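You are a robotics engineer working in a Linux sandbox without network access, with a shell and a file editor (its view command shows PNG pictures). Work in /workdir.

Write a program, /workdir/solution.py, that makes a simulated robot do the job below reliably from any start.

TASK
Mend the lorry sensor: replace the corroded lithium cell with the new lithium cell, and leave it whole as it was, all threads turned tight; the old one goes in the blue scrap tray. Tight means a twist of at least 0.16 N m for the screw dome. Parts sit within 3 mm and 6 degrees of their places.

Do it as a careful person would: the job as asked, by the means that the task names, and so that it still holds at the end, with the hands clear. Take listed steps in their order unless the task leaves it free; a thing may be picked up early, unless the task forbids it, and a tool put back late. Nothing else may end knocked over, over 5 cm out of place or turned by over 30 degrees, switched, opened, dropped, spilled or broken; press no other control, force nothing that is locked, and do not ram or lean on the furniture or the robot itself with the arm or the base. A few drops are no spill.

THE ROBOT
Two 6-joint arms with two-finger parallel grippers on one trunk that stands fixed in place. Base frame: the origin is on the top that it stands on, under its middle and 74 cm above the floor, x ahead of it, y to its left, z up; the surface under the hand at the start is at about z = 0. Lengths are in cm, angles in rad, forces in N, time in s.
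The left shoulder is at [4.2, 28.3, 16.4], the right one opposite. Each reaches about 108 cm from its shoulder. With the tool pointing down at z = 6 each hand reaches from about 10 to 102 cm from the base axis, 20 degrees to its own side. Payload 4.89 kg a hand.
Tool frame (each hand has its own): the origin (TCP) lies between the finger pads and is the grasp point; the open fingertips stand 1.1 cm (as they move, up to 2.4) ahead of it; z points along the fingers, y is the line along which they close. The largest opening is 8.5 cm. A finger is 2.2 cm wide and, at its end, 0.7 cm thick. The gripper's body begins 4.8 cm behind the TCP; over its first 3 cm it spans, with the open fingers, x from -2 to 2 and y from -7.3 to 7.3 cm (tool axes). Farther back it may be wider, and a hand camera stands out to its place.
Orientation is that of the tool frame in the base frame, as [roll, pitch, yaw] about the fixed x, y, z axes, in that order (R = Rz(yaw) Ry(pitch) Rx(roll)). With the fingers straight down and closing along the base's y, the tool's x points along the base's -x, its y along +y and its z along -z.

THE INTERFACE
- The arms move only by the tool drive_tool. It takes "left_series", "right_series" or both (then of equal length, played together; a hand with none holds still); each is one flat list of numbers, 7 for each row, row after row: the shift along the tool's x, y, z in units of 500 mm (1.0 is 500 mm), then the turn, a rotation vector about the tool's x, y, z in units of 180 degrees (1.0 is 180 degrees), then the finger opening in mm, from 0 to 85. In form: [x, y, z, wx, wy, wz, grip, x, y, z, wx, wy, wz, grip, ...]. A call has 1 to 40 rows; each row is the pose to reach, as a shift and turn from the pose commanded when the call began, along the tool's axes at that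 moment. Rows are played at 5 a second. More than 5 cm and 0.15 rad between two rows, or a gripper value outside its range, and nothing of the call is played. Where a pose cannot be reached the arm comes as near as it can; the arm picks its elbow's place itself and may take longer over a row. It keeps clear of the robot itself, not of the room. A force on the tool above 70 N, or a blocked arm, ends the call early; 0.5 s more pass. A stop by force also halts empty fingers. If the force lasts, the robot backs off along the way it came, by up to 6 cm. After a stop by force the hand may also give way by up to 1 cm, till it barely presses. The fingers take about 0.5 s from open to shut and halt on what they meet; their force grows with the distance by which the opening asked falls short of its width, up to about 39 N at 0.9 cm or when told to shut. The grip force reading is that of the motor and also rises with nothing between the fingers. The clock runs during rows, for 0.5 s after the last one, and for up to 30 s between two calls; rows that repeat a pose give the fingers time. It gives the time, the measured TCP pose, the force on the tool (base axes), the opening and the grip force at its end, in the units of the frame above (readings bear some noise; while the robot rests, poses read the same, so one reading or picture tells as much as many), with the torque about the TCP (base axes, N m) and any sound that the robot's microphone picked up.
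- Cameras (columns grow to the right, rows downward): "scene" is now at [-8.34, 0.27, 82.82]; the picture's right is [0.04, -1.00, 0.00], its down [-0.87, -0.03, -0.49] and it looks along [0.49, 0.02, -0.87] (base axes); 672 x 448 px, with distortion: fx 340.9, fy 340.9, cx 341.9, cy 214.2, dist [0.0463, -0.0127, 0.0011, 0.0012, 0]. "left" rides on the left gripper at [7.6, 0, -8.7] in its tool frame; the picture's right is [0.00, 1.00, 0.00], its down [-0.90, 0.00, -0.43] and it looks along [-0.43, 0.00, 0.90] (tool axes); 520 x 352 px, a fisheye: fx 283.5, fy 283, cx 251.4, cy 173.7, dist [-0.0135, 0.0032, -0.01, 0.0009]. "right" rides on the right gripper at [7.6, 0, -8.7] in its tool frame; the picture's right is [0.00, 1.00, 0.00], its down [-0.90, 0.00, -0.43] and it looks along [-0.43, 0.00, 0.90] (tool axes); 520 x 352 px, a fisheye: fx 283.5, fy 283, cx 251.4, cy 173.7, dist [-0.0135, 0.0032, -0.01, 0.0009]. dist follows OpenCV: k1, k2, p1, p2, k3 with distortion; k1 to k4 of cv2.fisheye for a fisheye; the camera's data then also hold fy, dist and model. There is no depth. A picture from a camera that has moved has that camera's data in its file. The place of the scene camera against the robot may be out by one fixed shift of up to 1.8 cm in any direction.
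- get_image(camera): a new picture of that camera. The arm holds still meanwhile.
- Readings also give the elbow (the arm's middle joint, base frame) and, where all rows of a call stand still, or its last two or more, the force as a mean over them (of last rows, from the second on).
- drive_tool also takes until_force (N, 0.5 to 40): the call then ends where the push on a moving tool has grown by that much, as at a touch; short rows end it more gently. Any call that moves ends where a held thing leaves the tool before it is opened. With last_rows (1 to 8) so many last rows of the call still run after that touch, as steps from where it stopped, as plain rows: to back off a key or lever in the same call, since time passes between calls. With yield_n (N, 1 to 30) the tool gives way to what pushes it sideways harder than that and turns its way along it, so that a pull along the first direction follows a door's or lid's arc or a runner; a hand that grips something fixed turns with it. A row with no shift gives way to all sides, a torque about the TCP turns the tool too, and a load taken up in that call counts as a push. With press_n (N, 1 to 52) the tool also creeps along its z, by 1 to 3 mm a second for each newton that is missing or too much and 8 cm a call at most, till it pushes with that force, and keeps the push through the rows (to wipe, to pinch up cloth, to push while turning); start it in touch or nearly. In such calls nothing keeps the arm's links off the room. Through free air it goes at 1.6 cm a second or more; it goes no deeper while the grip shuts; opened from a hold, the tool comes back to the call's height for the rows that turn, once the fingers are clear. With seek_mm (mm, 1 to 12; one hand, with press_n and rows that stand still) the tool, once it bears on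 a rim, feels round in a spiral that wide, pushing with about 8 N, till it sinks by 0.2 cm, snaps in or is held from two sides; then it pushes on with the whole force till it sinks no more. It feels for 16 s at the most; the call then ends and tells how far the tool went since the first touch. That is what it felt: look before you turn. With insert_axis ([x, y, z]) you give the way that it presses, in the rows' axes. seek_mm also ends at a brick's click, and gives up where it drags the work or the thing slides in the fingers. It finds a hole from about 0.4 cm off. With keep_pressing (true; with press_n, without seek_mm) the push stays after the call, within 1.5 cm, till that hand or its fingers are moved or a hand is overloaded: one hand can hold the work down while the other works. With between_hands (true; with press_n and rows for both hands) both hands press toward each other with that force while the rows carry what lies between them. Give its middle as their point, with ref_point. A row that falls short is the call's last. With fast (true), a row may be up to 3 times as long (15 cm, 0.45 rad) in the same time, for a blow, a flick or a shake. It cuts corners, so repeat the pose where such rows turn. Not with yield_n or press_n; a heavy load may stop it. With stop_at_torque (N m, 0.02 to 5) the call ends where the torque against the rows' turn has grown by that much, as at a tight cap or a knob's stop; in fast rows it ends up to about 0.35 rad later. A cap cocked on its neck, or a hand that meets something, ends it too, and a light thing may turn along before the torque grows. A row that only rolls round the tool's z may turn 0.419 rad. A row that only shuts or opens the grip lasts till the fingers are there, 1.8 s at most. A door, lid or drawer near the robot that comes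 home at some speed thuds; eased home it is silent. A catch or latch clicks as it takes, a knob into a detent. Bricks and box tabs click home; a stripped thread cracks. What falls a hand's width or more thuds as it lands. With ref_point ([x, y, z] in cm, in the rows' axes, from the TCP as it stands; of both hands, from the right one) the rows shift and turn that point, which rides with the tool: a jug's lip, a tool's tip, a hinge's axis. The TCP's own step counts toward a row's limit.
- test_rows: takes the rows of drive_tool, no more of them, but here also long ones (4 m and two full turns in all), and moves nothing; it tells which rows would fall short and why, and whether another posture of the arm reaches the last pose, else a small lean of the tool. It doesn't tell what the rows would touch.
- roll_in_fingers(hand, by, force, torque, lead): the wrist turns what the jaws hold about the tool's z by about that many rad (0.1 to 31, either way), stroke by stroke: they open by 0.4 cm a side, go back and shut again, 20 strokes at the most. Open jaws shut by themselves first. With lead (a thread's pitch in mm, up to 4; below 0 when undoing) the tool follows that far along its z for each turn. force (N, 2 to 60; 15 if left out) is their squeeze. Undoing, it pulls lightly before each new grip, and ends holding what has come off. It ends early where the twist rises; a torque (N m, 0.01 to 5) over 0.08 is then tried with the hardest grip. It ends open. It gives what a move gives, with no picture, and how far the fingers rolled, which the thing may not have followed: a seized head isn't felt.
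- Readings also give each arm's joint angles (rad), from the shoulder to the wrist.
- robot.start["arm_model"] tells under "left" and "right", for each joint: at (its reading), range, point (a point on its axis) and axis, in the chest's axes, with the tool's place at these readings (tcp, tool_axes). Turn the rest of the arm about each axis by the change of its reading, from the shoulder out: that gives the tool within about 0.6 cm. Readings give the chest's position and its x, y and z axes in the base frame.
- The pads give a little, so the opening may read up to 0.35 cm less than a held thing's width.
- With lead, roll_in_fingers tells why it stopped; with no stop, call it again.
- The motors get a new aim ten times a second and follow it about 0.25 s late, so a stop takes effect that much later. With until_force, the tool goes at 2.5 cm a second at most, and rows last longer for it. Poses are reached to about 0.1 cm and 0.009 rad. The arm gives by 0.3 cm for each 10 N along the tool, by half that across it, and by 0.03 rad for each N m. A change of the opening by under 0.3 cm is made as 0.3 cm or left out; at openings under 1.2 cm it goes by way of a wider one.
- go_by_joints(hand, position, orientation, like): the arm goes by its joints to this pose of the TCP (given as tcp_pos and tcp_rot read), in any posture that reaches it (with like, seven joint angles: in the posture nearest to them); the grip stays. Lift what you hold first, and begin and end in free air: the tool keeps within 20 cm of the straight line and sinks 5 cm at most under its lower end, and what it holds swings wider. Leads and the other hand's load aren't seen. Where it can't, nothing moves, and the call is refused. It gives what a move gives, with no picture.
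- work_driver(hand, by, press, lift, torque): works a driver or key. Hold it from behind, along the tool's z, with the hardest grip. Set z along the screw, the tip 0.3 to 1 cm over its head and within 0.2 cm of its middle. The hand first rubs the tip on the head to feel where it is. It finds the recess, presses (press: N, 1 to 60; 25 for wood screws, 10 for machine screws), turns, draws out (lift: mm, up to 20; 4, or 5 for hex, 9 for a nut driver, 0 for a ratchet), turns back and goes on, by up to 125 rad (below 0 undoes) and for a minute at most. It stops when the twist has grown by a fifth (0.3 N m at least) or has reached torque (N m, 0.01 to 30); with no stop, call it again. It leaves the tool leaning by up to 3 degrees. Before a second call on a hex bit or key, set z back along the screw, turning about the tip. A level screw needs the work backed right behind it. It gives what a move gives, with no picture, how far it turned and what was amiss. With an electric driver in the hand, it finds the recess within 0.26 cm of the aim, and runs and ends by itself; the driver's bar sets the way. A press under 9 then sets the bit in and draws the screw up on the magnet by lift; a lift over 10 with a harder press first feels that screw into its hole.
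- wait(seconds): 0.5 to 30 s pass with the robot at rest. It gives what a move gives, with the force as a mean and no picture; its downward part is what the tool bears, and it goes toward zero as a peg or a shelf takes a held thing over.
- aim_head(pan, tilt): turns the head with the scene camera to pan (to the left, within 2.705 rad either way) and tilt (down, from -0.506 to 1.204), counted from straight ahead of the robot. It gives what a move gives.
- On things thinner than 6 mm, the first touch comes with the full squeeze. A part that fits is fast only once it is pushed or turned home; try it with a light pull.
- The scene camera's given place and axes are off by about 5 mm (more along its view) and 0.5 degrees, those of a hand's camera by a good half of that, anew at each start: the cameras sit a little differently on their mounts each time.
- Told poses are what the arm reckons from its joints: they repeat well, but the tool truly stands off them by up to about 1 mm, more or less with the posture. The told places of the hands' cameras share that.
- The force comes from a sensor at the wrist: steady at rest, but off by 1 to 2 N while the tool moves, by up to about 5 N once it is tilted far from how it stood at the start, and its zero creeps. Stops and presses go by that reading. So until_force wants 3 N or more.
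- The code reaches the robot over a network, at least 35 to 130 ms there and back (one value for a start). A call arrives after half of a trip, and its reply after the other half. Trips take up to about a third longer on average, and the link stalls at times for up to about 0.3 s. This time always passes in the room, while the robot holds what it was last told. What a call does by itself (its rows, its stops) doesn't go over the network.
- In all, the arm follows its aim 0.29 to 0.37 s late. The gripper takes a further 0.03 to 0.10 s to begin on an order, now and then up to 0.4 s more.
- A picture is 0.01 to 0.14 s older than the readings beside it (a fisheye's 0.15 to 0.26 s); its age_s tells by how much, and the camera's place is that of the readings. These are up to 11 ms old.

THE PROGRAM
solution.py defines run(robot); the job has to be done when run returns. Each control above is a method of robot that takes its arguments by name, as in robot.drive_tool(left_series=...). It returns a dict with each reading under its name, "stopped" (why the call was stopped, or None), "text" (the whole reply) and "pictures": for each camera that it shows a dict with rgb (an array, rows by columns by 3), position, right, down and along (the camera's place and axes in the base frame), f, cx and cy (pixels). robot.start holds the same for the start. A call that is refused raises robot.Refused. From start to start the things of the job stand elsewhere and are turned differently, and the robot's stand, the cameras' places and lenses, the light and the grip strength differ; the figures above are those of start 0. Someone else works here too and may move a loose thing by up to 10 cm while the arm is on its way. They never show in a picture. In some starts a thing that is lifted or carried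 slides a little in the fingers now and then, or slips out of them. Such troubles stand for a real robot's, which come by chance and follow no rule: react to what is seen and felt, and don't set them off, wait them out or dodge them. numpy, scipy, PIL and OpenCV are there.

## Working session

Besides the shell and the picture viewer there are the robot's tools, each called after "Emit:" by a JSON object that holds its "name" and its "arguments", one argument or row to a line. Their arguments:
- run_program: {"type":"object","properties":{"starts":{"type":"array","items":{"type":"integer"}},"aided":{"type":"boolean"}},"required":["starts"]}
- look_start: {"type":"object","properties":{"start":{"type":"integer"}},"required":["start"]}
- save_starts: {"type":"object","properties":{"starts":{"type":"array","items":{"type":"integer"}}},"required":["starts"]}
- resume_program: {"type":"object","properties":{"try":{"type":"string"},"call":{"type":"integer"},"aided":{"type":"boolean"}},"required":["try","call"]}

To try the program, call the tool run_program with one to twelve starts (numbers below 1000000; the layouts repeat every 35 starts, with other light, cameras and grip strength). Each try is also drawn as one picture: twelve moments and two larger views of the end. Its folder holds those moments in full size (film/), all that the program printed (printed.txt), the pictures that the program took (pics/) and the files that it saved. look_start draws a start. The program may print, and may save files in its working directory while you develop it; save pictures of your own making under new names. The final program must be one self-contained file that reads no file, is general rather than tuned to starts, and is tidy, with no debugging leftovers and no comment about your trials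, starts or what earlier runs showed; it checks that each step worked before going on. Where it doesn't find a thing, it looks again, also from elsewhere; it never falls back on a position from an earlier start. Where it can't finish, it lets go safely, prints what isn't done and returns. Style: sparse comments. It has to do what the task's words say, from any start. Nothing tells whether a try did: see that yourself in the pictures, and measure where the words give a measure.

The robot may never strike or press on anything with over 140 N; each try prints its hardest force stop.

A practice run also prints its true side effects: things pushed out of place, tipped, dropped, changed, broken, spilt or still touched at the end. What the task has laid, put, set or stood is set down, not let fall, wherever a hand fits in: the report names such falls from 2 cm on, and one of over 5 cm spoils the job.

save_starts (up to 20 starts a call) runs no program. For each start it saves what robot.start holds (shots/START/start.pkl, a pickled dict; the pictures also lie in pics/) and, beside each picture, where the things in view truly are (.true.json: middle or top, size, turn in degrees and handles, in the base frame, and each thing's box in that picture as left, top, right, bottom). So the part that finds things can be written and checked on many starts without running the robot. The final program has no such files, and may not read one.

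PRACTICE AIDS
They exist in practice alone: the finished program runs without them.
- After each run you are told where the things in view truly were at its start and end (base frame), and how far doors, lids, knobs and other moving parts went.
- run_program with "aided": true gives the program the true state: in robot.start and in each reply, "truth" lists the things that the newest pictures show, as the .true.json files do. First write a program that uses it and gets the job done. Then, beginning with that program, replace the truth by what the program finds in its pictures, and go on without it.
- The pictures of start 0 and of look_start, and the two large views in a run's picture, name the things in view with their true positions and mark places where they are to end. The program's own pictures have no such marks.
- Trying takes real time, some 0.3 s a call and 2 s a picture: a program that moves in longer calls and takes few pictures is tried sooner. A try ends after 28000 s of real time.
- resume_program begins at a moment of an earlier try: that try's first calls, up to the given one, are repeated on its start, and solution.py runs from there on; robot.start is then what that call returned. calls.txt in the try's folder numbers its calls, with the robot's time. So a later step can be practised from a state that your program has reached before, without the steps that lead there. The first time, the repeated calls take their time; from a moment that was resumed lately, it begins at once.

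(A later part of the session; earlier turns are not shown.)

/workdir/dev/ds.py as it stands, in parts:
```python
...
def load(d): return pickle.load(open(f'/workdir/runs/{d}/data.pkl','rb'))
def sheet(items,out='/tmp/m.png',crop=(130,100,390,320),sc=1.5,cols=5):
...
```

```bash
cd /workdir; cat dev/dims.py dev/dims3.py dev/t1.py dev/ds.py; nproc; free -g
```

```text
import sys; sys.path.insert(0,'/workdir/dev')
from ds import *
from vis import *
np.set_printoptions(precision=3,suppress=True,linewidth=200)
def tipz(w): return float(np.interp(w, [0, 1.4, 2.4, 3.5, 4.5, 5.8, 7.0, 8.5], [2.4, 2.39, 2.35, 2.26, 2.11, 1.88, 1.56, 1.05]))
def box(x,y,z): return np.array([[a,b,c] for a in x for b in y for c in z],float)
def fingers(p,R,w):
    t=tipz(w); out=[]
    for s in(-1,1):
        out.append(box((-1.1,1.1),(s*w/2,s*(w/2+.75)),(t-3.9,t))@R.T+p)
        out.append(np.vstack([box((-.8,.8),(s*(w/2+.7),s*(w/2+1.3)),(t-1.2,)),box((-1.6,1.6),(s*(w/2+.6),s*(w/2+2.4)),(t-3.9,))])@R.T+p)
        out.append(box((-2,2),(s*(w/2),s*7.3),(t-3.7,-5))@R.T+p)
    return out
def mk(d,mount=np.zeros(6)):
    v=View(d['pic'],mount); v.hidden=v.cover(fingers(*d['pose'],d['op']),3); return v
def tp(d,n,h):
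    t=d['truth'][n]; return np.r_[t['centre'][:2],t['centre'][2]-h/2,np.radians(t['yaw']),0,0]
def draw(v,M,pose,hid=None,sc=3):
    im=cv2.resize(np.clip(v.rgb*1.3,0,255).astype(np.uint8),None,fx=sc,fy=sc,interpolation=cv2.INTER_CUBIC)
    h=cv2.resize(v.hidden if hid is None else hid,None,fx=sc,fy=sc,interpolation=cv2.INTER_NEAREST)
    cv2.drawContours(im,cv2.findContours(h,cv2.RETR_LIST,cv2.CHAIN_APPROX_NONE)[0],-1,(0,0,255),1)
    for P,N,U,W in M:
        if len(P)==0: continue
        for u,f,w in zip(v.project(placed(P,pose)),U,W):
            cv2.circle(im,tuple(((u+.5)*sc-.5).round().astype(int).tolist()),1,(255,0,255),-1)
            if w>0.3: cv2.circle(im,tuple(((f+.5)*sc-.5).round().astype(int).tolist()),1,(0,255,255),-1)
    return im
if __name__=='__main__':
    def model(q):
        return [Line([oblong(q[0],q[1],q[3],q[2]),oblong(q[0],q[1],0,q[2])],GREEN,1,True,0.2),
                Line([circle(q[4],1.25),circle(q[4],q[5]),circle(q[4]-.15,q[5]+.15)],WARM,-1,True,0.2)]
    q0=np.array([6.2,2.9,1.0,1.2,2.9,5.2]); it=[]
    for s in range(1,9):
        D=[d for d in load(f'014_start{s}') if d['tag']=='cal']; V=[mk(d) for d in D]
        pose0=tp(D[0],'lorry sensor body',4.2); x=np.zeros(3+6+6)
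        def unpack(x):
            pose=pose0.copy(); pose[[0,1,3]]+=x[:3]; return pose,x[3:9],q0+x[9:]
        for reach in(10,6,3,2,2):
            pose,m,q=unpack(x); L=model(q); M=[]
            for v in V:
                v.aim(m); M.append([L[0].match(v,pose,reach,v.cover([placed(L[1].points,pose)])),L[1].match(v,pose,reach,v.hidden)])
            def res(x):
                pose,m,qq=unpack(x); r=[]
                for v,ms in zip(V,M):
                    v.aim(m)
                    for k,(P,N,U,W) in enumerate(ms):
                        if k==0: P=P*[qq[0]/q[0],qq[1]/q[1],qq[3]/q[3]]
                        else: P=P*[qq[4]/q[4],qq[4]/q[4],1]+np.outer(P[:,2]>3,[0,0,qq[5]-q[5]])
                        r.append(((v.project(placed(P,pose))-U)*N).sum(1))
                return np.concatenate(r)
            W=np.concatenate([m[3] for ms in M for m in ms])
            x=solve(res,x,[5,5,1]+[.1]*3+[.002]*3+[.3]*6,W,reach/2.5)
        r=res(x); pose,m,q=unpack(x)
        print(s,'dpose',x[:3],'mount',m[:3],m[3:]*1000,'q',q,'med %.2f inl %.2f'%(np.median(np.abs(r[W>.3])),(W*(np.abs(r)<1)).mean()))
        if s in(2,7): it+=[('',draw(V[k],M[k],pose)) for k in (1,4)]
    sheet(it,crop=(300,100,1260,900),sc=0.9,cols=2)
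from dims import *
PLATE=Line([oblong(6.2,2.9,1.03,1.0),oblong(6.2,2.9,0,1.0)],GREEN,1,True,0.2)
DS=np.vstack([circle(2.9,1.25),circle(2.9,5.03),circle(2.7,5.25)])
def calib(D):
    D=[d for d in D if d['tag']=='cal'][-6:]; V=[mk(d) for d in D]; m=np.zeros(6)
    p,q=fit(V,[PLATE,Line([DS],WARM,-1,True,0.2,front=True)],tp(D[0],'lorry sensor body',4.2),[5,5,0,1,0,0],[DS],(10,6,3,2,2),m)
    return m,p,q
if __name__=='__main__':
    import time; MO={}; it=[]
    for s in range(1,9):
        D=load(f'014_start{s}'); t=time.time(); m,p,q=calib(D); MO[s]=m; print(s,m,p,q,fit.last[1][12:],round(time.time()-t,1))
        if s in (3,8):
          for tag,k,n,h,z in (('near round radio board',-1,'round radio board',1.1,.16),('near cell clamp',-1,'cell clamp',.8,.8),('body empty',0,'lorry sensor body',4.2,2.0),('near new lithium cell',0,'new lithium cell',.8,.77)):
            d=[d for d in D if d['tag']==tag][k]; v=mk(d,m); p=tp(d,n,h)
            im=v.plan(p,3.0,p[2]+z,0.0125,p[3])[1]; im=np.clip(im*1.2,0,255).astype(np.uint8)
            for g in range(0,481,80): im[g,::4]=255; im[::4,g]=255
            it.append((tag,im))
    pickle.dump(MO,open('mo.pkl','wb')); sheet(it,crop=None,sc=1,cols=4)
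from dims3 import *
MO=pickle.load(open('mo.pkl','rb'))
def block(hx,hy,z0,z1,x=0): return np.vstack([oblong(hx,hy,z0),oblong(hx,hy,z1)])+[x,0,0]
CAN=block(.88,.99,.16,1.0)
MODELS={
 'disc':('round radio board',1.05,1.1,[Line([circle(2.21,.15)],WARM,0),Line([oblong(.88,.98,1.0)],GREEN,1,front=True,spacing=.1,sharp=True)],[CAN]),
 'clamp':('cell clamp',.8,1.1,[Line([oblong(2.26,.69,.76)],LIGHT,-1),Line([oblong(.8,.7,.79)],WARM,-1,spacing=.1),Line([circle(.25,.76,1.77)],LIGHT,1,spacing=.1),Line([circle(.25,.76,-1.77)],LIGHT,1,spacing=.1)],[]),
 'new':('new lithium cell',.77,1.9,[Line([circle(1.2,.77)],GREEN,1,sharp=True,spacing=.1)],[]),
 'dome':('screw dome',4.1,1.1,[Line([circle(2.9,0),circle(2.9,3.8),circle(2.7,4.0)],WARM,-1,True,.2)],[]),
}
DS_={s:load(f'014_start{s}') for s in range(1,9)}
def inhand(d,p):
    P,R=d['pose']; v=R.T@(p[:3]-P); yh=np.arctan2(-R[0,1],R[1,1])
    return np.r_[v[:2]*10,v[2]*10,wrap(p[3]-yh,np.pi)*57,p[4]*57].round(1).tolist()
if __name__=='__main__':
  for name,(n,h,z0,L,B) in MODELS.items():
    for s,D in DS_.items():
        if s==7 and name=='clamp' or s in(3,5,8): continue
        ds=[[d for d in D if d['tag']==t+' '+n][-1] for t in('hover','near','around')]
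        V=[mk(d,MO[s]) for d in ds]; p0=tp(ds[0],n,h); p0[2]=z0
        yw=.3*(name in('disc','clamp'))
        p,q=fit(V,L,p0,[1,1,0,yw,0,0],B)
        each=[fit([v],L,p0,[1,1,0,yw,0,0],B)[0] for v in V]
        out=[]
        for t in('grip','lifted','above'):
            d=[d for d in D if d['tag']==t+' '+n][-1]; v=mk(d,MO[s]); 
            if t=='grip': P0=d['pose'][0]; st=p.copy()
            else: st=p+np.r_[d['pose'][0]-P0,0,0,0]
            st[3]=np.arctan2(-d['pose'][1][0,1],d['pose'][1][1,1])
            a,qa=fit([v],L,st,[1,.3,0,.02*(yw>0),0,0],B); b,qb=fit([v],L,st,[1,.02,.5,.02*(yw>0),.2,0],B)
            out.append(f"{inhand(d,a)[:2]} {qa.mean():.1f} free x,z,p {[inhand(d,b)[0],round((b[2]-st[2])*10,1).item(),inhand(d,b)[4]]}")
        print(name,s,q.round(1),'spread %.1f'%(10*max(np.linalg.norm(e[:2]-p[:2]) for e in each)),inhand(ds[2],p)[:2],'|',' | '.join(out))
import pickle,glob,numpy as np,cv2
def load(d): return pickle.load(open(f'/workdir/runs/{d}/data.pkl','rb'))
def sheet(items,out='/tmp/m.png',crop=(130,100,390,320),sc=1.5,cols=5):
    ims=[]
    for t,im in items:
        im=np.ascontiguousarray(im[crop[1]:crop[3],crop[0]:crop[2],::-1]) if crop else np.ascontiguousarray(im[...,::-1])
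        im=cv2.resize(im,None,fx=sc,fy=sc,interpolation=cv2.INTER_CUBIC)
        cv2.putText(im,t,(3,14),0,0.5,(0,255,255),1); ims.append(im)
    while len(ims)%cols: ims.append(np.zeros_like(ims[0]))
    cv2.imwrite(out,np.vstack([np.hstack(ims[i:i+cols]) for i in range(0,len(ims),cols)]))
2
               total        used        free      shared  buff/cache   available
Mem:               3           0           3           0           0           3
Swap:              0           0           0
```

```bash
cd /workdir; cat dev/mont.py; ls shots/3 shots/3/pics; cat shots/3/pics/*scene.true.json | head -c 3000; echo; cat runs/014_start2/log.txt | cut -c1-260 | head -120
```

```text
import sys,cv2,numpy as np,glob
# mont.py out scale cols files...
out,sc,cols=sys.argv[1],float(sys.argv[2]),int(sys.argv[3])
ims=[]
for f in sys.argv[4:]:
    crop=None
    if '@' in f:
        f,c=f.split('@'); crop=list(map(int,c.split(',')))
    im=cv2.imread(f)
    if crop: im=im[crop[1]:crop[3],crop[0]:crop[2]]
    im=cv2.resize(im,None,fx=sc,fy=sc,interpolation=cv2.INTER_CUBIC)
    cv2.putText(im,'/'.join(f.split('/')[-3::2]),(3,14),0,0.5,(0,255,255),1)
    ims.append(im)
H=max(i.shape[0] for i in ims);W=max(i.shape[1] for i in ims)
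ims=[cv2.copyMakeBorder(i,0,H-i.shape[0],0,W-i.shape[1],0) for i in ims]
while len(ims)%cols: ims.append(np.zeros_like(ims[0]))
cv2.imwrite(out,np.vstack([np.hstack(ims[i:i+cols]) for i in range(0,len(ims),cols)]))
shots/3:
pics
start.pkl

shots/3/pics:
000_left.json
000_left.png
000_left.true.json
000_right.json
000_right.png
000_right.true.json
000_scene.json
000_scene.png
000_scene.true.json
{"time_s": 0.0, "things": [{"name": "lorry sensor body", "centre": [30.5, 3.2, 3.2], "size": [12.4, 5.8, 4.2], "yaw": -105.0, "tilt": 0, "foot_top_z": [1.1, 5.3], "box": [292, 211, 340, 239]}, {"name": "new lithium cell", "centre": [39.0, -16.0, 2.3], "size": [2.4, 2.4, 0.8], "yaw": -90.0, "tilt": 0, "foot_top_z": [1.9, 2.7], "box": [379, 187, 388, 196]}, {"name": "screw dome", "centre": [30.5, 3.2, 4.4], "size": [5.8, 5.8, 4.1], "yaw": -105.0, "tilt": 0, "foot_top_z": [2.3, 6.4], "box": [303, 207, 327, 233]}, {"name": "blue scrap tray", "top": [31.0, -27.0, 1.5], "size": [9.0, 7.0], "yaw": -90.0}, {"name": "lorry sensor leaflet", "centre": [59.8, -1.0, 13.3], "size": [42.0, 19.3, 26.5], "yaw": -90.0, "tilt": 0, "foot_top_z": [0.0, 26.5], "box": [233, 48, 405, 170]}, {"name": "scrap tray", "centre": [31.0, -27.0, 2.3], "size": [10.0, 8.0, 2.4], "yaw": -90.0, "tilt": 0, "foot_top_z": [1.1, 3.5], "box": [407, 198, 451, 230]}]}
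grip t 34.4 [37.21  7.69  6.17] err mm [ 0.2 -0.1 -0.2] mrad [ 2. -0. -1.] F [0.3, -0.4, 0.0] M [0.07, 0.02, -0.02] op 5.79 40.1 
broke t 38.4 [37.25  7.72  6.19] err mm [0. 0. 0.] mrad [0. 0. 0.] F [-0.2, -2.1, 14.4] M [-0.09, 0.08, -0.05] op 5.79 40.4 
turned t 47.1 [37.25  7.74  6.34] err mm [0. 0. 0.] mrad [0. 0. 0.] F [-3.0, 0.7, 12.0] M [-0.08, 0.02, -0.08] op 5.79 39.8 
   T body [37.2, 7.8, 3.2] y-47.0 t0; dome [37.2, 7.7, 4.5] y-98.0 t0
grip t 59.9 [37.17  7.69  6.49] err mm [-0.7 -0.7 -4.2] mrad [-2. -5.  3.] F [0.3, 0.0, 0.2] M [0.01, 0.02, -0.02] op 5.76 39.6 
turned t 71.6 [37.16  7.66  6.51] err mm [0. 0. 0.] mrad [0. 0. 0.] F [-2.0, 1.0, 9.1] M [-0.1, 0.02, -0.05] op 5.76 39.7 
   T body [37.2, 7.7, 3.1] y-47.0 t0; dome [37.2, 7.7, 4.6] y-149.0 t0
carried t 77.1 [42.98 14.94 10.03] err mm [-0.2 -0.6 -3.7] mrad [-4.  2.  5.] F [0.0, 0.2, 0.5] M [0.0, -0.01, 0.0] op 5.76 39.4 
   T dome [42.9, 14.9, 8.1] y107.0 t0
down screw dome want 5.00 t 80.0 [42.97 14.93  5.05] err mm [0. 0. 0.] mrad [0. 0. 0.] F [0.1, -0.1, 1.5] M [0.03, -0.02, -0.01] op 5.76 39.5 stopped in row 5 (right hand): the force on the tool changed by as much as was asked; the commanded pose now lies on t
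   T body [37.2, 7.7, 3.2] y-47.0 t0; dome [42.9, 14.9, 3.2] y107.0 t0
grip round radio board t 95.0 [37.19  7.7   7.38] err mm [-0.9 -0.2  0.2] mrad [ 1. -1. -4.] F [0.2, 0.0, 0.7] M [0.0, 0.03, -0.01] op 1.98 39.9 
   T board [37.2, 7.7, 5.2] y-47.0 t0
lifted t 97.8 [37.19  7.71  8.57] err mm [-0.9 -0.1 -0.3] mrad [ 1. -1. -4.] F [-0.4, -0.2, -0.1] M [0.03, -0.06, -0.03] op 1.98 39.8 
   T board [37.2, 7.7, 6.4] y-47.0 t0
carried t 99.5 [26.95  6.03  8.58] err mm [-0.5  0.3 -0.2] mrad [ 1. -1. -4.] F [0.2, -0.1, 0.4] M [0.03, 0.0, -0.02] op 1.98 39.6 
   T board [26.9, 6.0, 6.4] y-47.0 t0
down round radio board want 3.80 t 103.5 [26.96  6.03  3.78] err mm [0. 0. 0.] mrad [0. 0. 0.] F [0.3, 0.0, 2.5] M [0.0, 0.05, 0.01] op 1.98 40.0 stopped in row 9 (right hand): the force on the tool changed by as much as was asked; the commanded pose now lies 
   T body [37.2, 7.7, 3.2] y-47.0 t0; board [26.9, 6.0, 1.6] y-47.0 t0
grip cell clamp t 118.8 [37.21  7.73  6.43] err mm [-0.1  0.4 -0.1] mrad [ 3.  0. -4.] F [0.0, -0.6, 0.5] M [0.11, -0.01, 0.0] op 1.41 39.7 
   T clamp [37.2, 7.7, 4.3] y-47.0 t0
lifted t 121.6 [37.19  7.71  8.62] err mm [-0.3  0.2  0.2] mrad [ 3.  0. -4.] F [0.0, 0.2, 0.1] M [-0.02, -0.01, -0.03] op 1.41 39.3 
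   T clamp [37.2, 7.7, 6.4] y-47.0 t0
carried t 123.4 [35.95 19.04  8.59] err mm [-0.5  0.4 -0.1] mrad [ 3.  0. -2.] F [0.3, -0.5, -0.1] M [0.08, 0.02, -0.01] op 1.41 39.6 
   T clamp [36.0, 19.0, 6.4] y-47.0 t0
down cell clamp want 3.65 t 127.1 [35.98 19.03  3.66] err mm [0. 0. 0.] mrad [0. 0. 0.] F [-0.1, 0.3, 1.8] M [-0.06, 0.0, 0.01] op 1.41 39.4 stopped in row 8 (right hand): the force on the tool changed by as much as was asked; the commanded pose now lies on th
   T body [37.2, 7.7, 3.2] y-47.0 t0; clamp [36.0, 19.0, 1.5] y-47.0 t0
grip corroded lithium cell t 141.2 [37.18  7.7   5.81] err mm [0.3 0.3 0.3] mrad [-0. -3.  7.] F [0.5, 0.0, 1.0] M [0.03, 0.07, 0.01] op 2.43 40.0 
   T cor [37.2, 7.7, 3.5] y-47.0 t0
lifted t 144.1 [37.15  7.67  8.61] err mm [-0.   0.   0.1] mrad [-2. -1.  7.] F [0.0, 0.1, -0.1] M [0.01, -0.01, 0.0] op 2.43 39.7 
   T cor [37.1, 7.7, 6.3] y-47.0 t0
carried t 147.6 [29.35 -5.67  8.62] err mm [0.5 0.3 0.2] mrad [-0. -3.  7.] F [0.3, 0.4, -0.2] M [-0.05, 0.05, 0.0] op 2.43 39.8 
   T cor [29.3, -5.7, 6.3] y-47.0 t0
down corroded lithium cell want 4.20 t 151.0 [29.41 -5.76  4.21] err mm [0. 0. 0.] mrad [0. 0. 0.] F [0.0, 0.0, 1.0] M [0.03, 0.01, 0.01] op 2.43 40.3 stopped in row 8 (right hand): the force on the tool changed by as much as was asked; the commanded pose now 
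   T body [37.2, 7.7, 3.2] y-47.0 t0; cor [29.4, -5.8, 1.9] y-47.0 t0
grip new lithium cell t 168.7 [38.99 -6.05  4.55] err mm [-0.4 -0.3  0.1] mrad [-2.  2. -4.] F [0.5, 0.2, 0.8] M [-0.02, 0.06, 0.0] op 2.43 39.6 
   T new [39.0, -6.0, 2.3] y-90.0 t1
lifted t 171.4 [39.   -6.04  8.63] err mm [-0.3 -0.2  0.3] mrad [-2.  2. -4.] F [0.1, -0.1, -0.3] M [0.01, 0.02, -0.01] op 2.43 39.4 
   T new [39.0, -6.0, 6.4] y-90.0 t1
carried t 173.8 [37.24  7.76  8.63] err mm [0.6 0.6 0.3] mrad [ 2.  1. -6.] F [0.2, -0.2, 0.1] M [0.04, 0.01, -0.01] op 2.43 40.2 
   T new [37.2, 7.8, 6.4] y-47.0 t1
down new lithium cell want 5.81 t 184.0 [37.19  7.74  5.83] err mm [0. 0. 0.] mrad [0. 0. 0.] F [0.5, -0.5, 1.0] M [-0.01, -0.06, -0.01] op 2.43 39.9 stopped in row 22 (right hand): the force on the tool changed by as much as was asked; the commanded pose now 
   T body [37.2, 7.7, 3.2] y-47.0 t0; new [37.2, 7.7, 3.5] y-47.0 t0
grip cell clamp t 199.7 [36.02 18.99  3.68] err mm [-0.1  0.1  0.6] mrad [0. 3. 3.] F [-0.1, -0.1, 0.3] M [0.03, -0.02, 0.0] op 1.41 39.6 
   T clamp [36.0, 19.0, 1.5] y-47.0 t0
lifted t 202.4 [36.01 18.97  8.6 ] err mm [-0.2 -0.1  0. ] mrad [0. 3. 3.] F [0.2, -0.1, -0.9] M [0.02, 0.0, 0.0] op 1.41 39.9 
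   T clamp [35.9, 19.0, 6.5] y-47.0 t0
carried t 204.2 [37.21  7.69  8.64] err mm [ 0.  -0.4  0.4] mrad [0. 3. 3.] F [0.0, -0.1, 0.3] M [0.03, -0.02, 0.0] op 1.41 39.6 
   T clamp [37.2, 7.7, 6.5] y-47.0 t0
down cell clamp want 6.43 t 211.2 [37.16  7.69  7.7 ] err mm [0. 0. 0.] mrad [0. 0. 0.] F [0.5, 0.2, 0.2] M [-0.02, 0.04, 0.0] op 1.41 40.6 stopped in row 6 (right hand): the force on the tool changed by as much as was asked; the commanded pose now lies on the
   T body [37.2, 7.7, 3.2] y-47.0 t0; clamp [37.2, 7.7, 4.3] y-47.0 t0
grip round radio board t 226.4 [26.91  5.97  3.83] err mm [-0.3  0.4  0.7] mrad [ 2.  1. -6.] F [0.2, 0.2, 0.2] M [-0.02, 0.01, 0.0] op 1.98 39.6 
   T board [26.9, 6.0, 1.7] y-48.0 t0
lifted t 229.1 [26.91  5.96  8.58] err mm [-0.3  0.3 -0.2] mrad [ 0. -0. -6.] F [-0.2, 0.1, -0.5] M [-0.02, -0.03, -0.01] op 1.98 39.6 
   T board [26.9, 6.0, 6.4] y-48.0 t0
carried t 230.9 [37.14  7.74  8.65] err mm [-0.5  0.4  0.5] mrad [ 0. -0. -6.] F [-0.2, 0.2, -0.1] M [-0.02, -0.05, 0.0] op 1.98 39.5 
   T board [37.1, 7.7, 6.5] y-48.0 t0
down round radio board want 7.38 t 238.7 [37.18  7.65  7.33] err mm [0. 0. 0.] mrad [0. 0. 0.] F [0.4, 0.0, 1.5] M [0.03, 0.0, 0.01] op 1.98 39.9 stopped in row 10 (right hand): the force on the tool changed by as much as was asked; the commanded pose now lies
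   T body [37.2, 7.7, 3.2] y-47.0 t0; board [37.2, 7.6, 5.2] y-48.0 t0
grip screw dome t 254.5 [42.95 14.89  4.98] err mm [-0.1 -0.3  0.1] mrad [-5. -2.  5.] F [0.0, 0.1, -0.1] M [-0.01, -0.04, 0.0] op 5.76 39.3 
   T dome [42.9, 14.8, 3.2] y107.0 t0
lifted t 257.5 [42.9  14.97 10.38] err mm [-0.6  0.5 -0.2] mrad [-5. -2.  5.] F [0.7, 0.3, -0.5] M [-0.04, 0.09, 0.0] op 5.76 39.7 
   T dome [42.9, 14.9, 8.5] y107.0 t0
carried t 263.0 [37.15  7.65 10.38] err mm [-0.3 -0.5 -0.2] mrad [-1. -4.  1.] F [0.2, 0.2, 0.0] M [-0.01, 0.03, 0.01] op 5.76 39.9 
   T dome [37.2, 7.7, 8.5] y-149.0 t0
down screw dome want 6.50 t 271.4 [37.17  7.69  6.53] err mm [0. 0. 0.] mrad [0. 0. 0.] F [0.2, -0.8, 0.8] M [0.12, 0.04, 0.02] op 5.76 39.3 stopped in row 30 (right hand): the force on the tool changed by as much as was asked; the commanded pose now lies on t
   T body [37.2, 7.7, 3.2] y-47.0 t0; dome [37.2, 7.7, 4.7] y-149.0 t0
tighten t 278.0 [37.26  7.74  6.44] err mm [0. 0. 0.] mrad [0. 0. 0.] F [0.1, -2.0, 12.5] M [-0.03, -0.19, 0.06] op 5.76 39.5 
tighten t 282.9 [37.25  7.72  6.34] err mm [0. 0. 0.] mrad [0. 0. 0.] F [-0.5, -2.2, 12.8] M [0.01, -0.19, 0.05] op 5.76 39.7 
   T body [37.2, 7.8, 3.2] y-47.0 t0; dome [37.2, 7.8, 4.5] y-86.0 t0
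tighten t 303.4 [37.35  7.78  6.3 ] err mm [0. 0. 0.] mrad [0. 0. 0.] F [0.1, 1.0, 14.3] M [-0.1, 0.13, 0.04] op 5.73 39.8 
tighten t 306.8 [37.36  7.64  6.27] err mm [0. 0. 0.] mrad [0. 0. 0.] F [0.4, -0.4, 1.5] M [-0.02, 0.01, -0.09] op 5.73 40.0 stopped in row 14 (right hand): the torque grew by the amount asked; the commanded pose is now the measured one
   T body [37.3, 7.7, 3.2] y-44.0 t0; dome [37.3, 7.7, 4.4] y34.0 t0
snug t 310.9 [37.4   7.69  6.25] err mm [0.2 0.3 3.9] mrad [ 0. -0. 19.] F [-1.1, -4.0, 24.4] M [-0.2, -0.02, 0.64] op 5.73 39.9 
   T body [37.3, 7.8, 3.2] y-44.0 t0; new [37.3, 7.8, 3.5] y-45.0 t0; dome [37.3, 7.8, 4.4] y33.0 t0; cor [29.4, -5.7, 1.9] y-47.0 t0
```

```bash
cd /workdir/dev; cat > /tmp/a.py <<'E'
import sys; sys.path.insert(0,'/workdir/dev')
from ds import *
it=[]
for s in range(0,35,4):
    st=pickle.load(open(f'/workdir/shots/{s}/start.pkl','rb'))
    it.append((str(s),st['pictures']['scene']['rgb']))
sheet(it,crop=None,sc=0.95,cols=3)
print({k:(v if k!='rgb' else v.shape) for k,v in st['pictures']['scene'].items()})
print(st.keys())
E
python3 /tmp/a.py
```

```text
{'position': array([-9.19,  3.7 , 82.9 ]), 'right': array([ 0.4772, -0.8788,  0.    ]), 'down': array([-0.7607, -0.413 , -0.5008]), 'along': array([ 0.4401,  0.239 , -0.8656]), 'f': 329.4, 'cx': 341.9, 'cy': 214.2, 'fy': 329.4, 'dist': array([ 0.0463, -0.0127,  0.0011,  0.0012,  0.    ]), 'model': 'radial', 'age_s': 0.088, 'rgb': (448, 672, 3)}
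dict_keys(['stopped', 'text', 't', 'left_tcp_pos', 'left_tcp_rot', 'left_wrist_force', 'left_moment', 'left_opening', 'left_grip_force', 'left_joint angles', 'left_elbow', 'right_tcp_pos', 'right_tcp_rot', 'right_wrist_force', 'right_moment', 'right_opening', 'right_grip_force', 'right_joint angles', 'right_elbow', 'chest position', 'chest axes', 'head pan, tilt', 'pictures', 'arm_model'])
```

View /tmp/m.png

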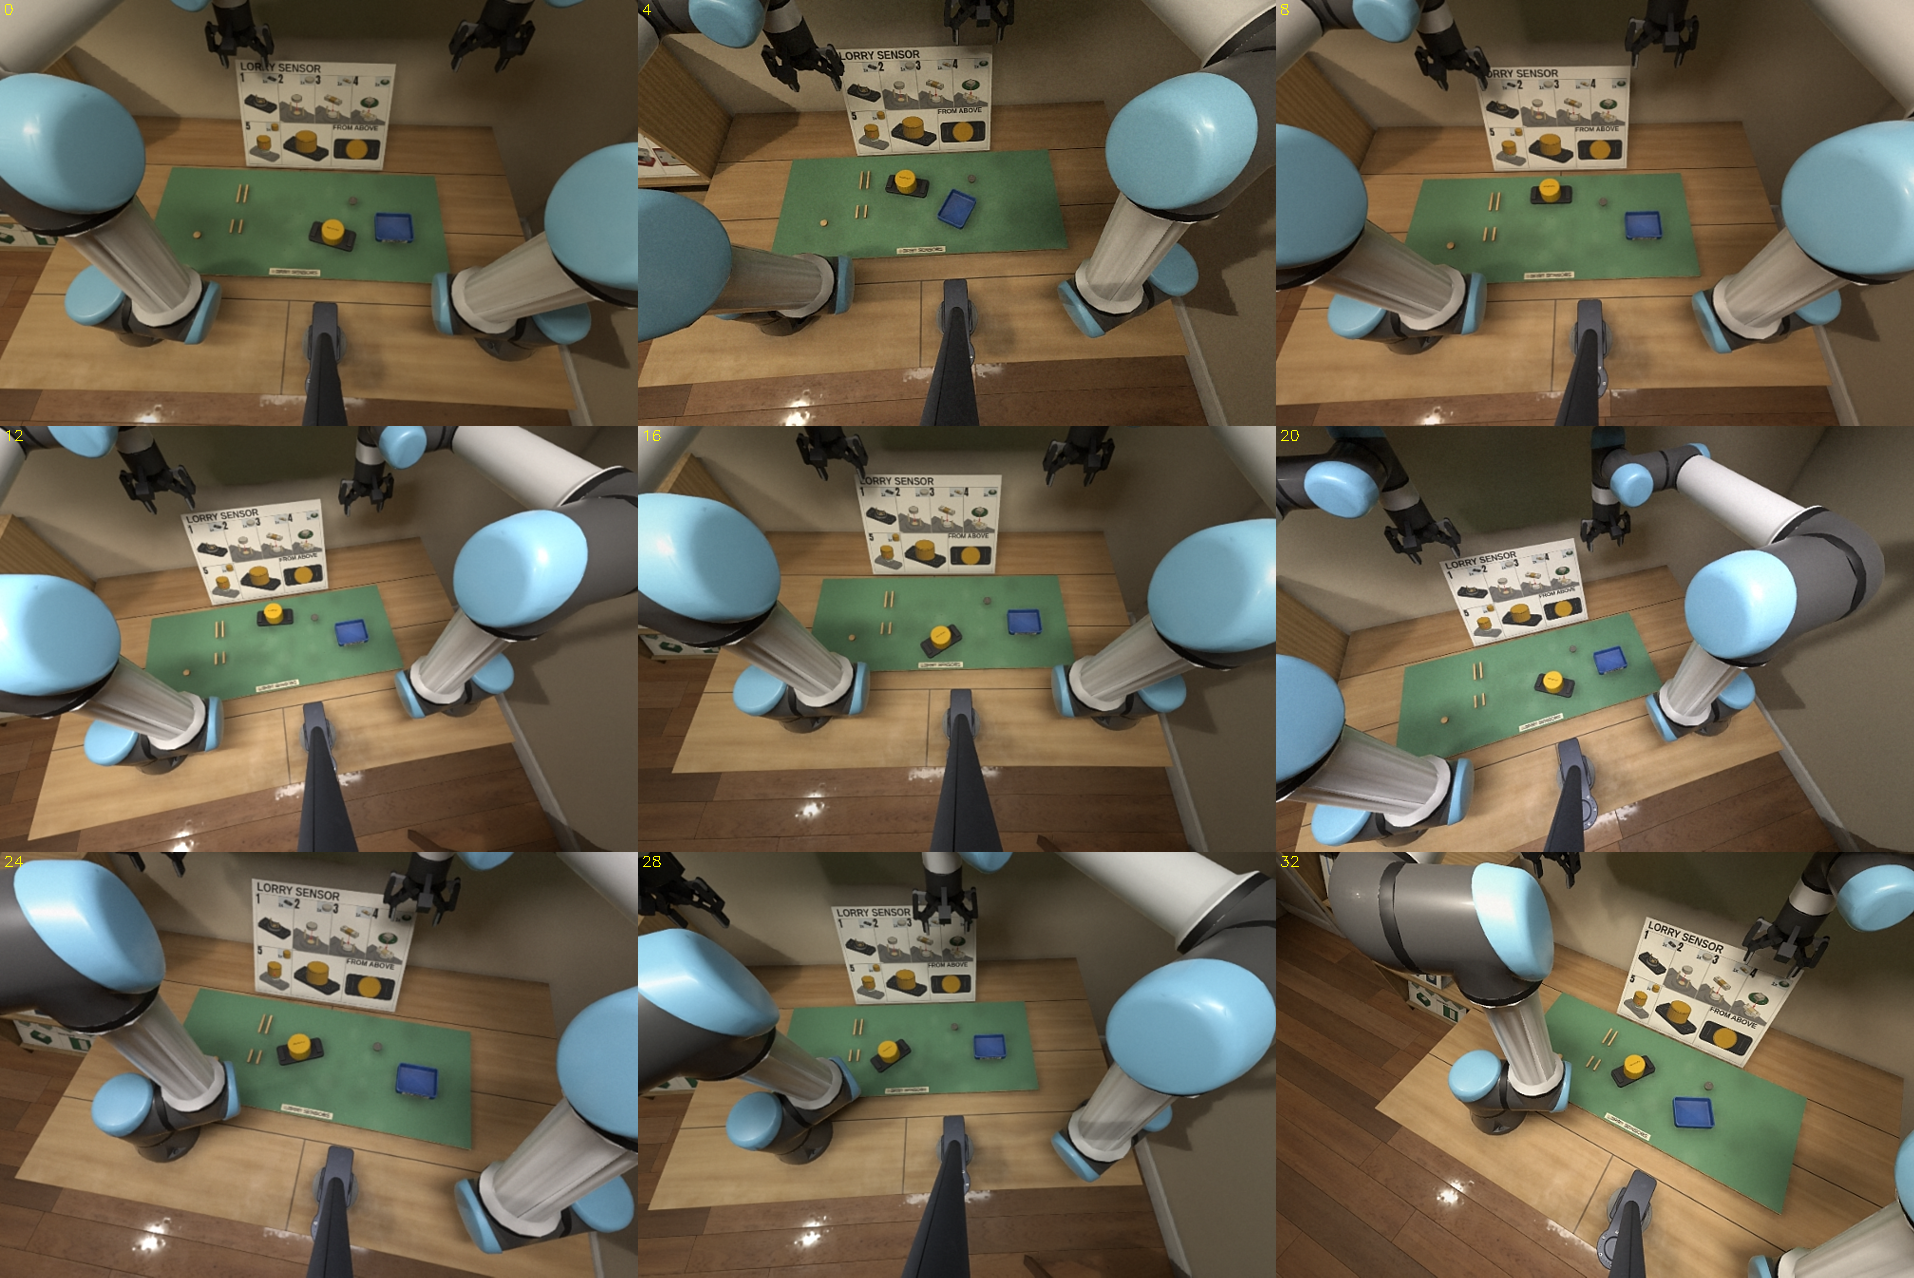

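```bash
cd /workdir/dev; cat > /tmp/a.py <<'E'
import sys; sys.path.insert(0,'/workdir/dev')
from ds import *
it=[]
for s in range(1,9):
    D=load(f'014_start{s}')
    it.append((str(s),D[0]['pic']['rgb']))
    if s==2: print([d['tag'] for d in D])
sheet(it,crop=None,sc=1.2,cols=3)
E
python3 /tmp/a.py; cat > /tmp/b.py <<'E'
import sys; sys.path.insert(0,'/workdir/dev')
from ds import *
it=[]
D=load('014_start4')
for d in D:
    t=d['tag']
    if t.split()[0] in('hover','above','left2','body','tray','end'): it.append((t,d['pic']['rgb']))
sheet(it[:24],out='/tmp/m2.png',crop=None,sc=0.75,cols=5)
E
python3 /tmp/b.py
```

```text
['over', 'cal', 'cal', 'cal', 'cal', 'cal', 'cal', 'turned', 'turned', 'lifted screw dome', 'carried screw dome', 'down screw dome', 'left screw dome', 'left2 screw dome', 'body', 'hover round radio board', 'near round radio board', 'around round radio board', 'grip round radio board', 'lifted round radio board', 'carried round radio board', 'down round radio board', 'left round radio board', 'left2 round radio board', 'hover cell clamp', 'near cell clamp', 'around cell clamp', 'grip cell clamp', 'lifted cell clamp', 'carried cell clamp', 'down cell clamp', 'left cell clamp', 'left2 cell clamp', 'hover corroded lithium cell', 'near corroded lithium cell', 'around corroded lithium cell', 'grip corroded lithium cell', 'lifted corroded lithium cell', 'tray', 'carried corroded lithium cell', 'down corroded lithium cell', 'left corroded lithium cell', 'left2 corroded lithium cell', 'body empty', 'hover new lithium cell', 'near new lithium cell', 'around new lithium cell', 'grip new lithium cell', 'lifted new lithium cell', 'carried new lithium cell', 'above new lithium cell', 'down new lithium cell', 'left new lithium cell', 'left2 new lithium cell', 'hover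 cell clamp', 'near cell clamp', 'around cell clamp', 'grip cell clamp', 'lifted cell clamp', 'carried cell clamp', 'above cell clamp', 'down cell clamp', 'left cell clamp', 'left2 cell clamp', 'hover round radio board', 'near round radio board', 'around round radio board', 'grip round radio board', 'lifted round radio board', 'carried round radio board', 'above round radio board', 'down round radio board', 'left round radio board', 'left2 round radio board', 'hover screw dome', 'near screw dome', 'around screw dome', 'grip screw dome', 'lifted screw dome', 'carried screw dome', 'above screw dome', 'down screw dome', 'tight', 'tight', 'end']
```

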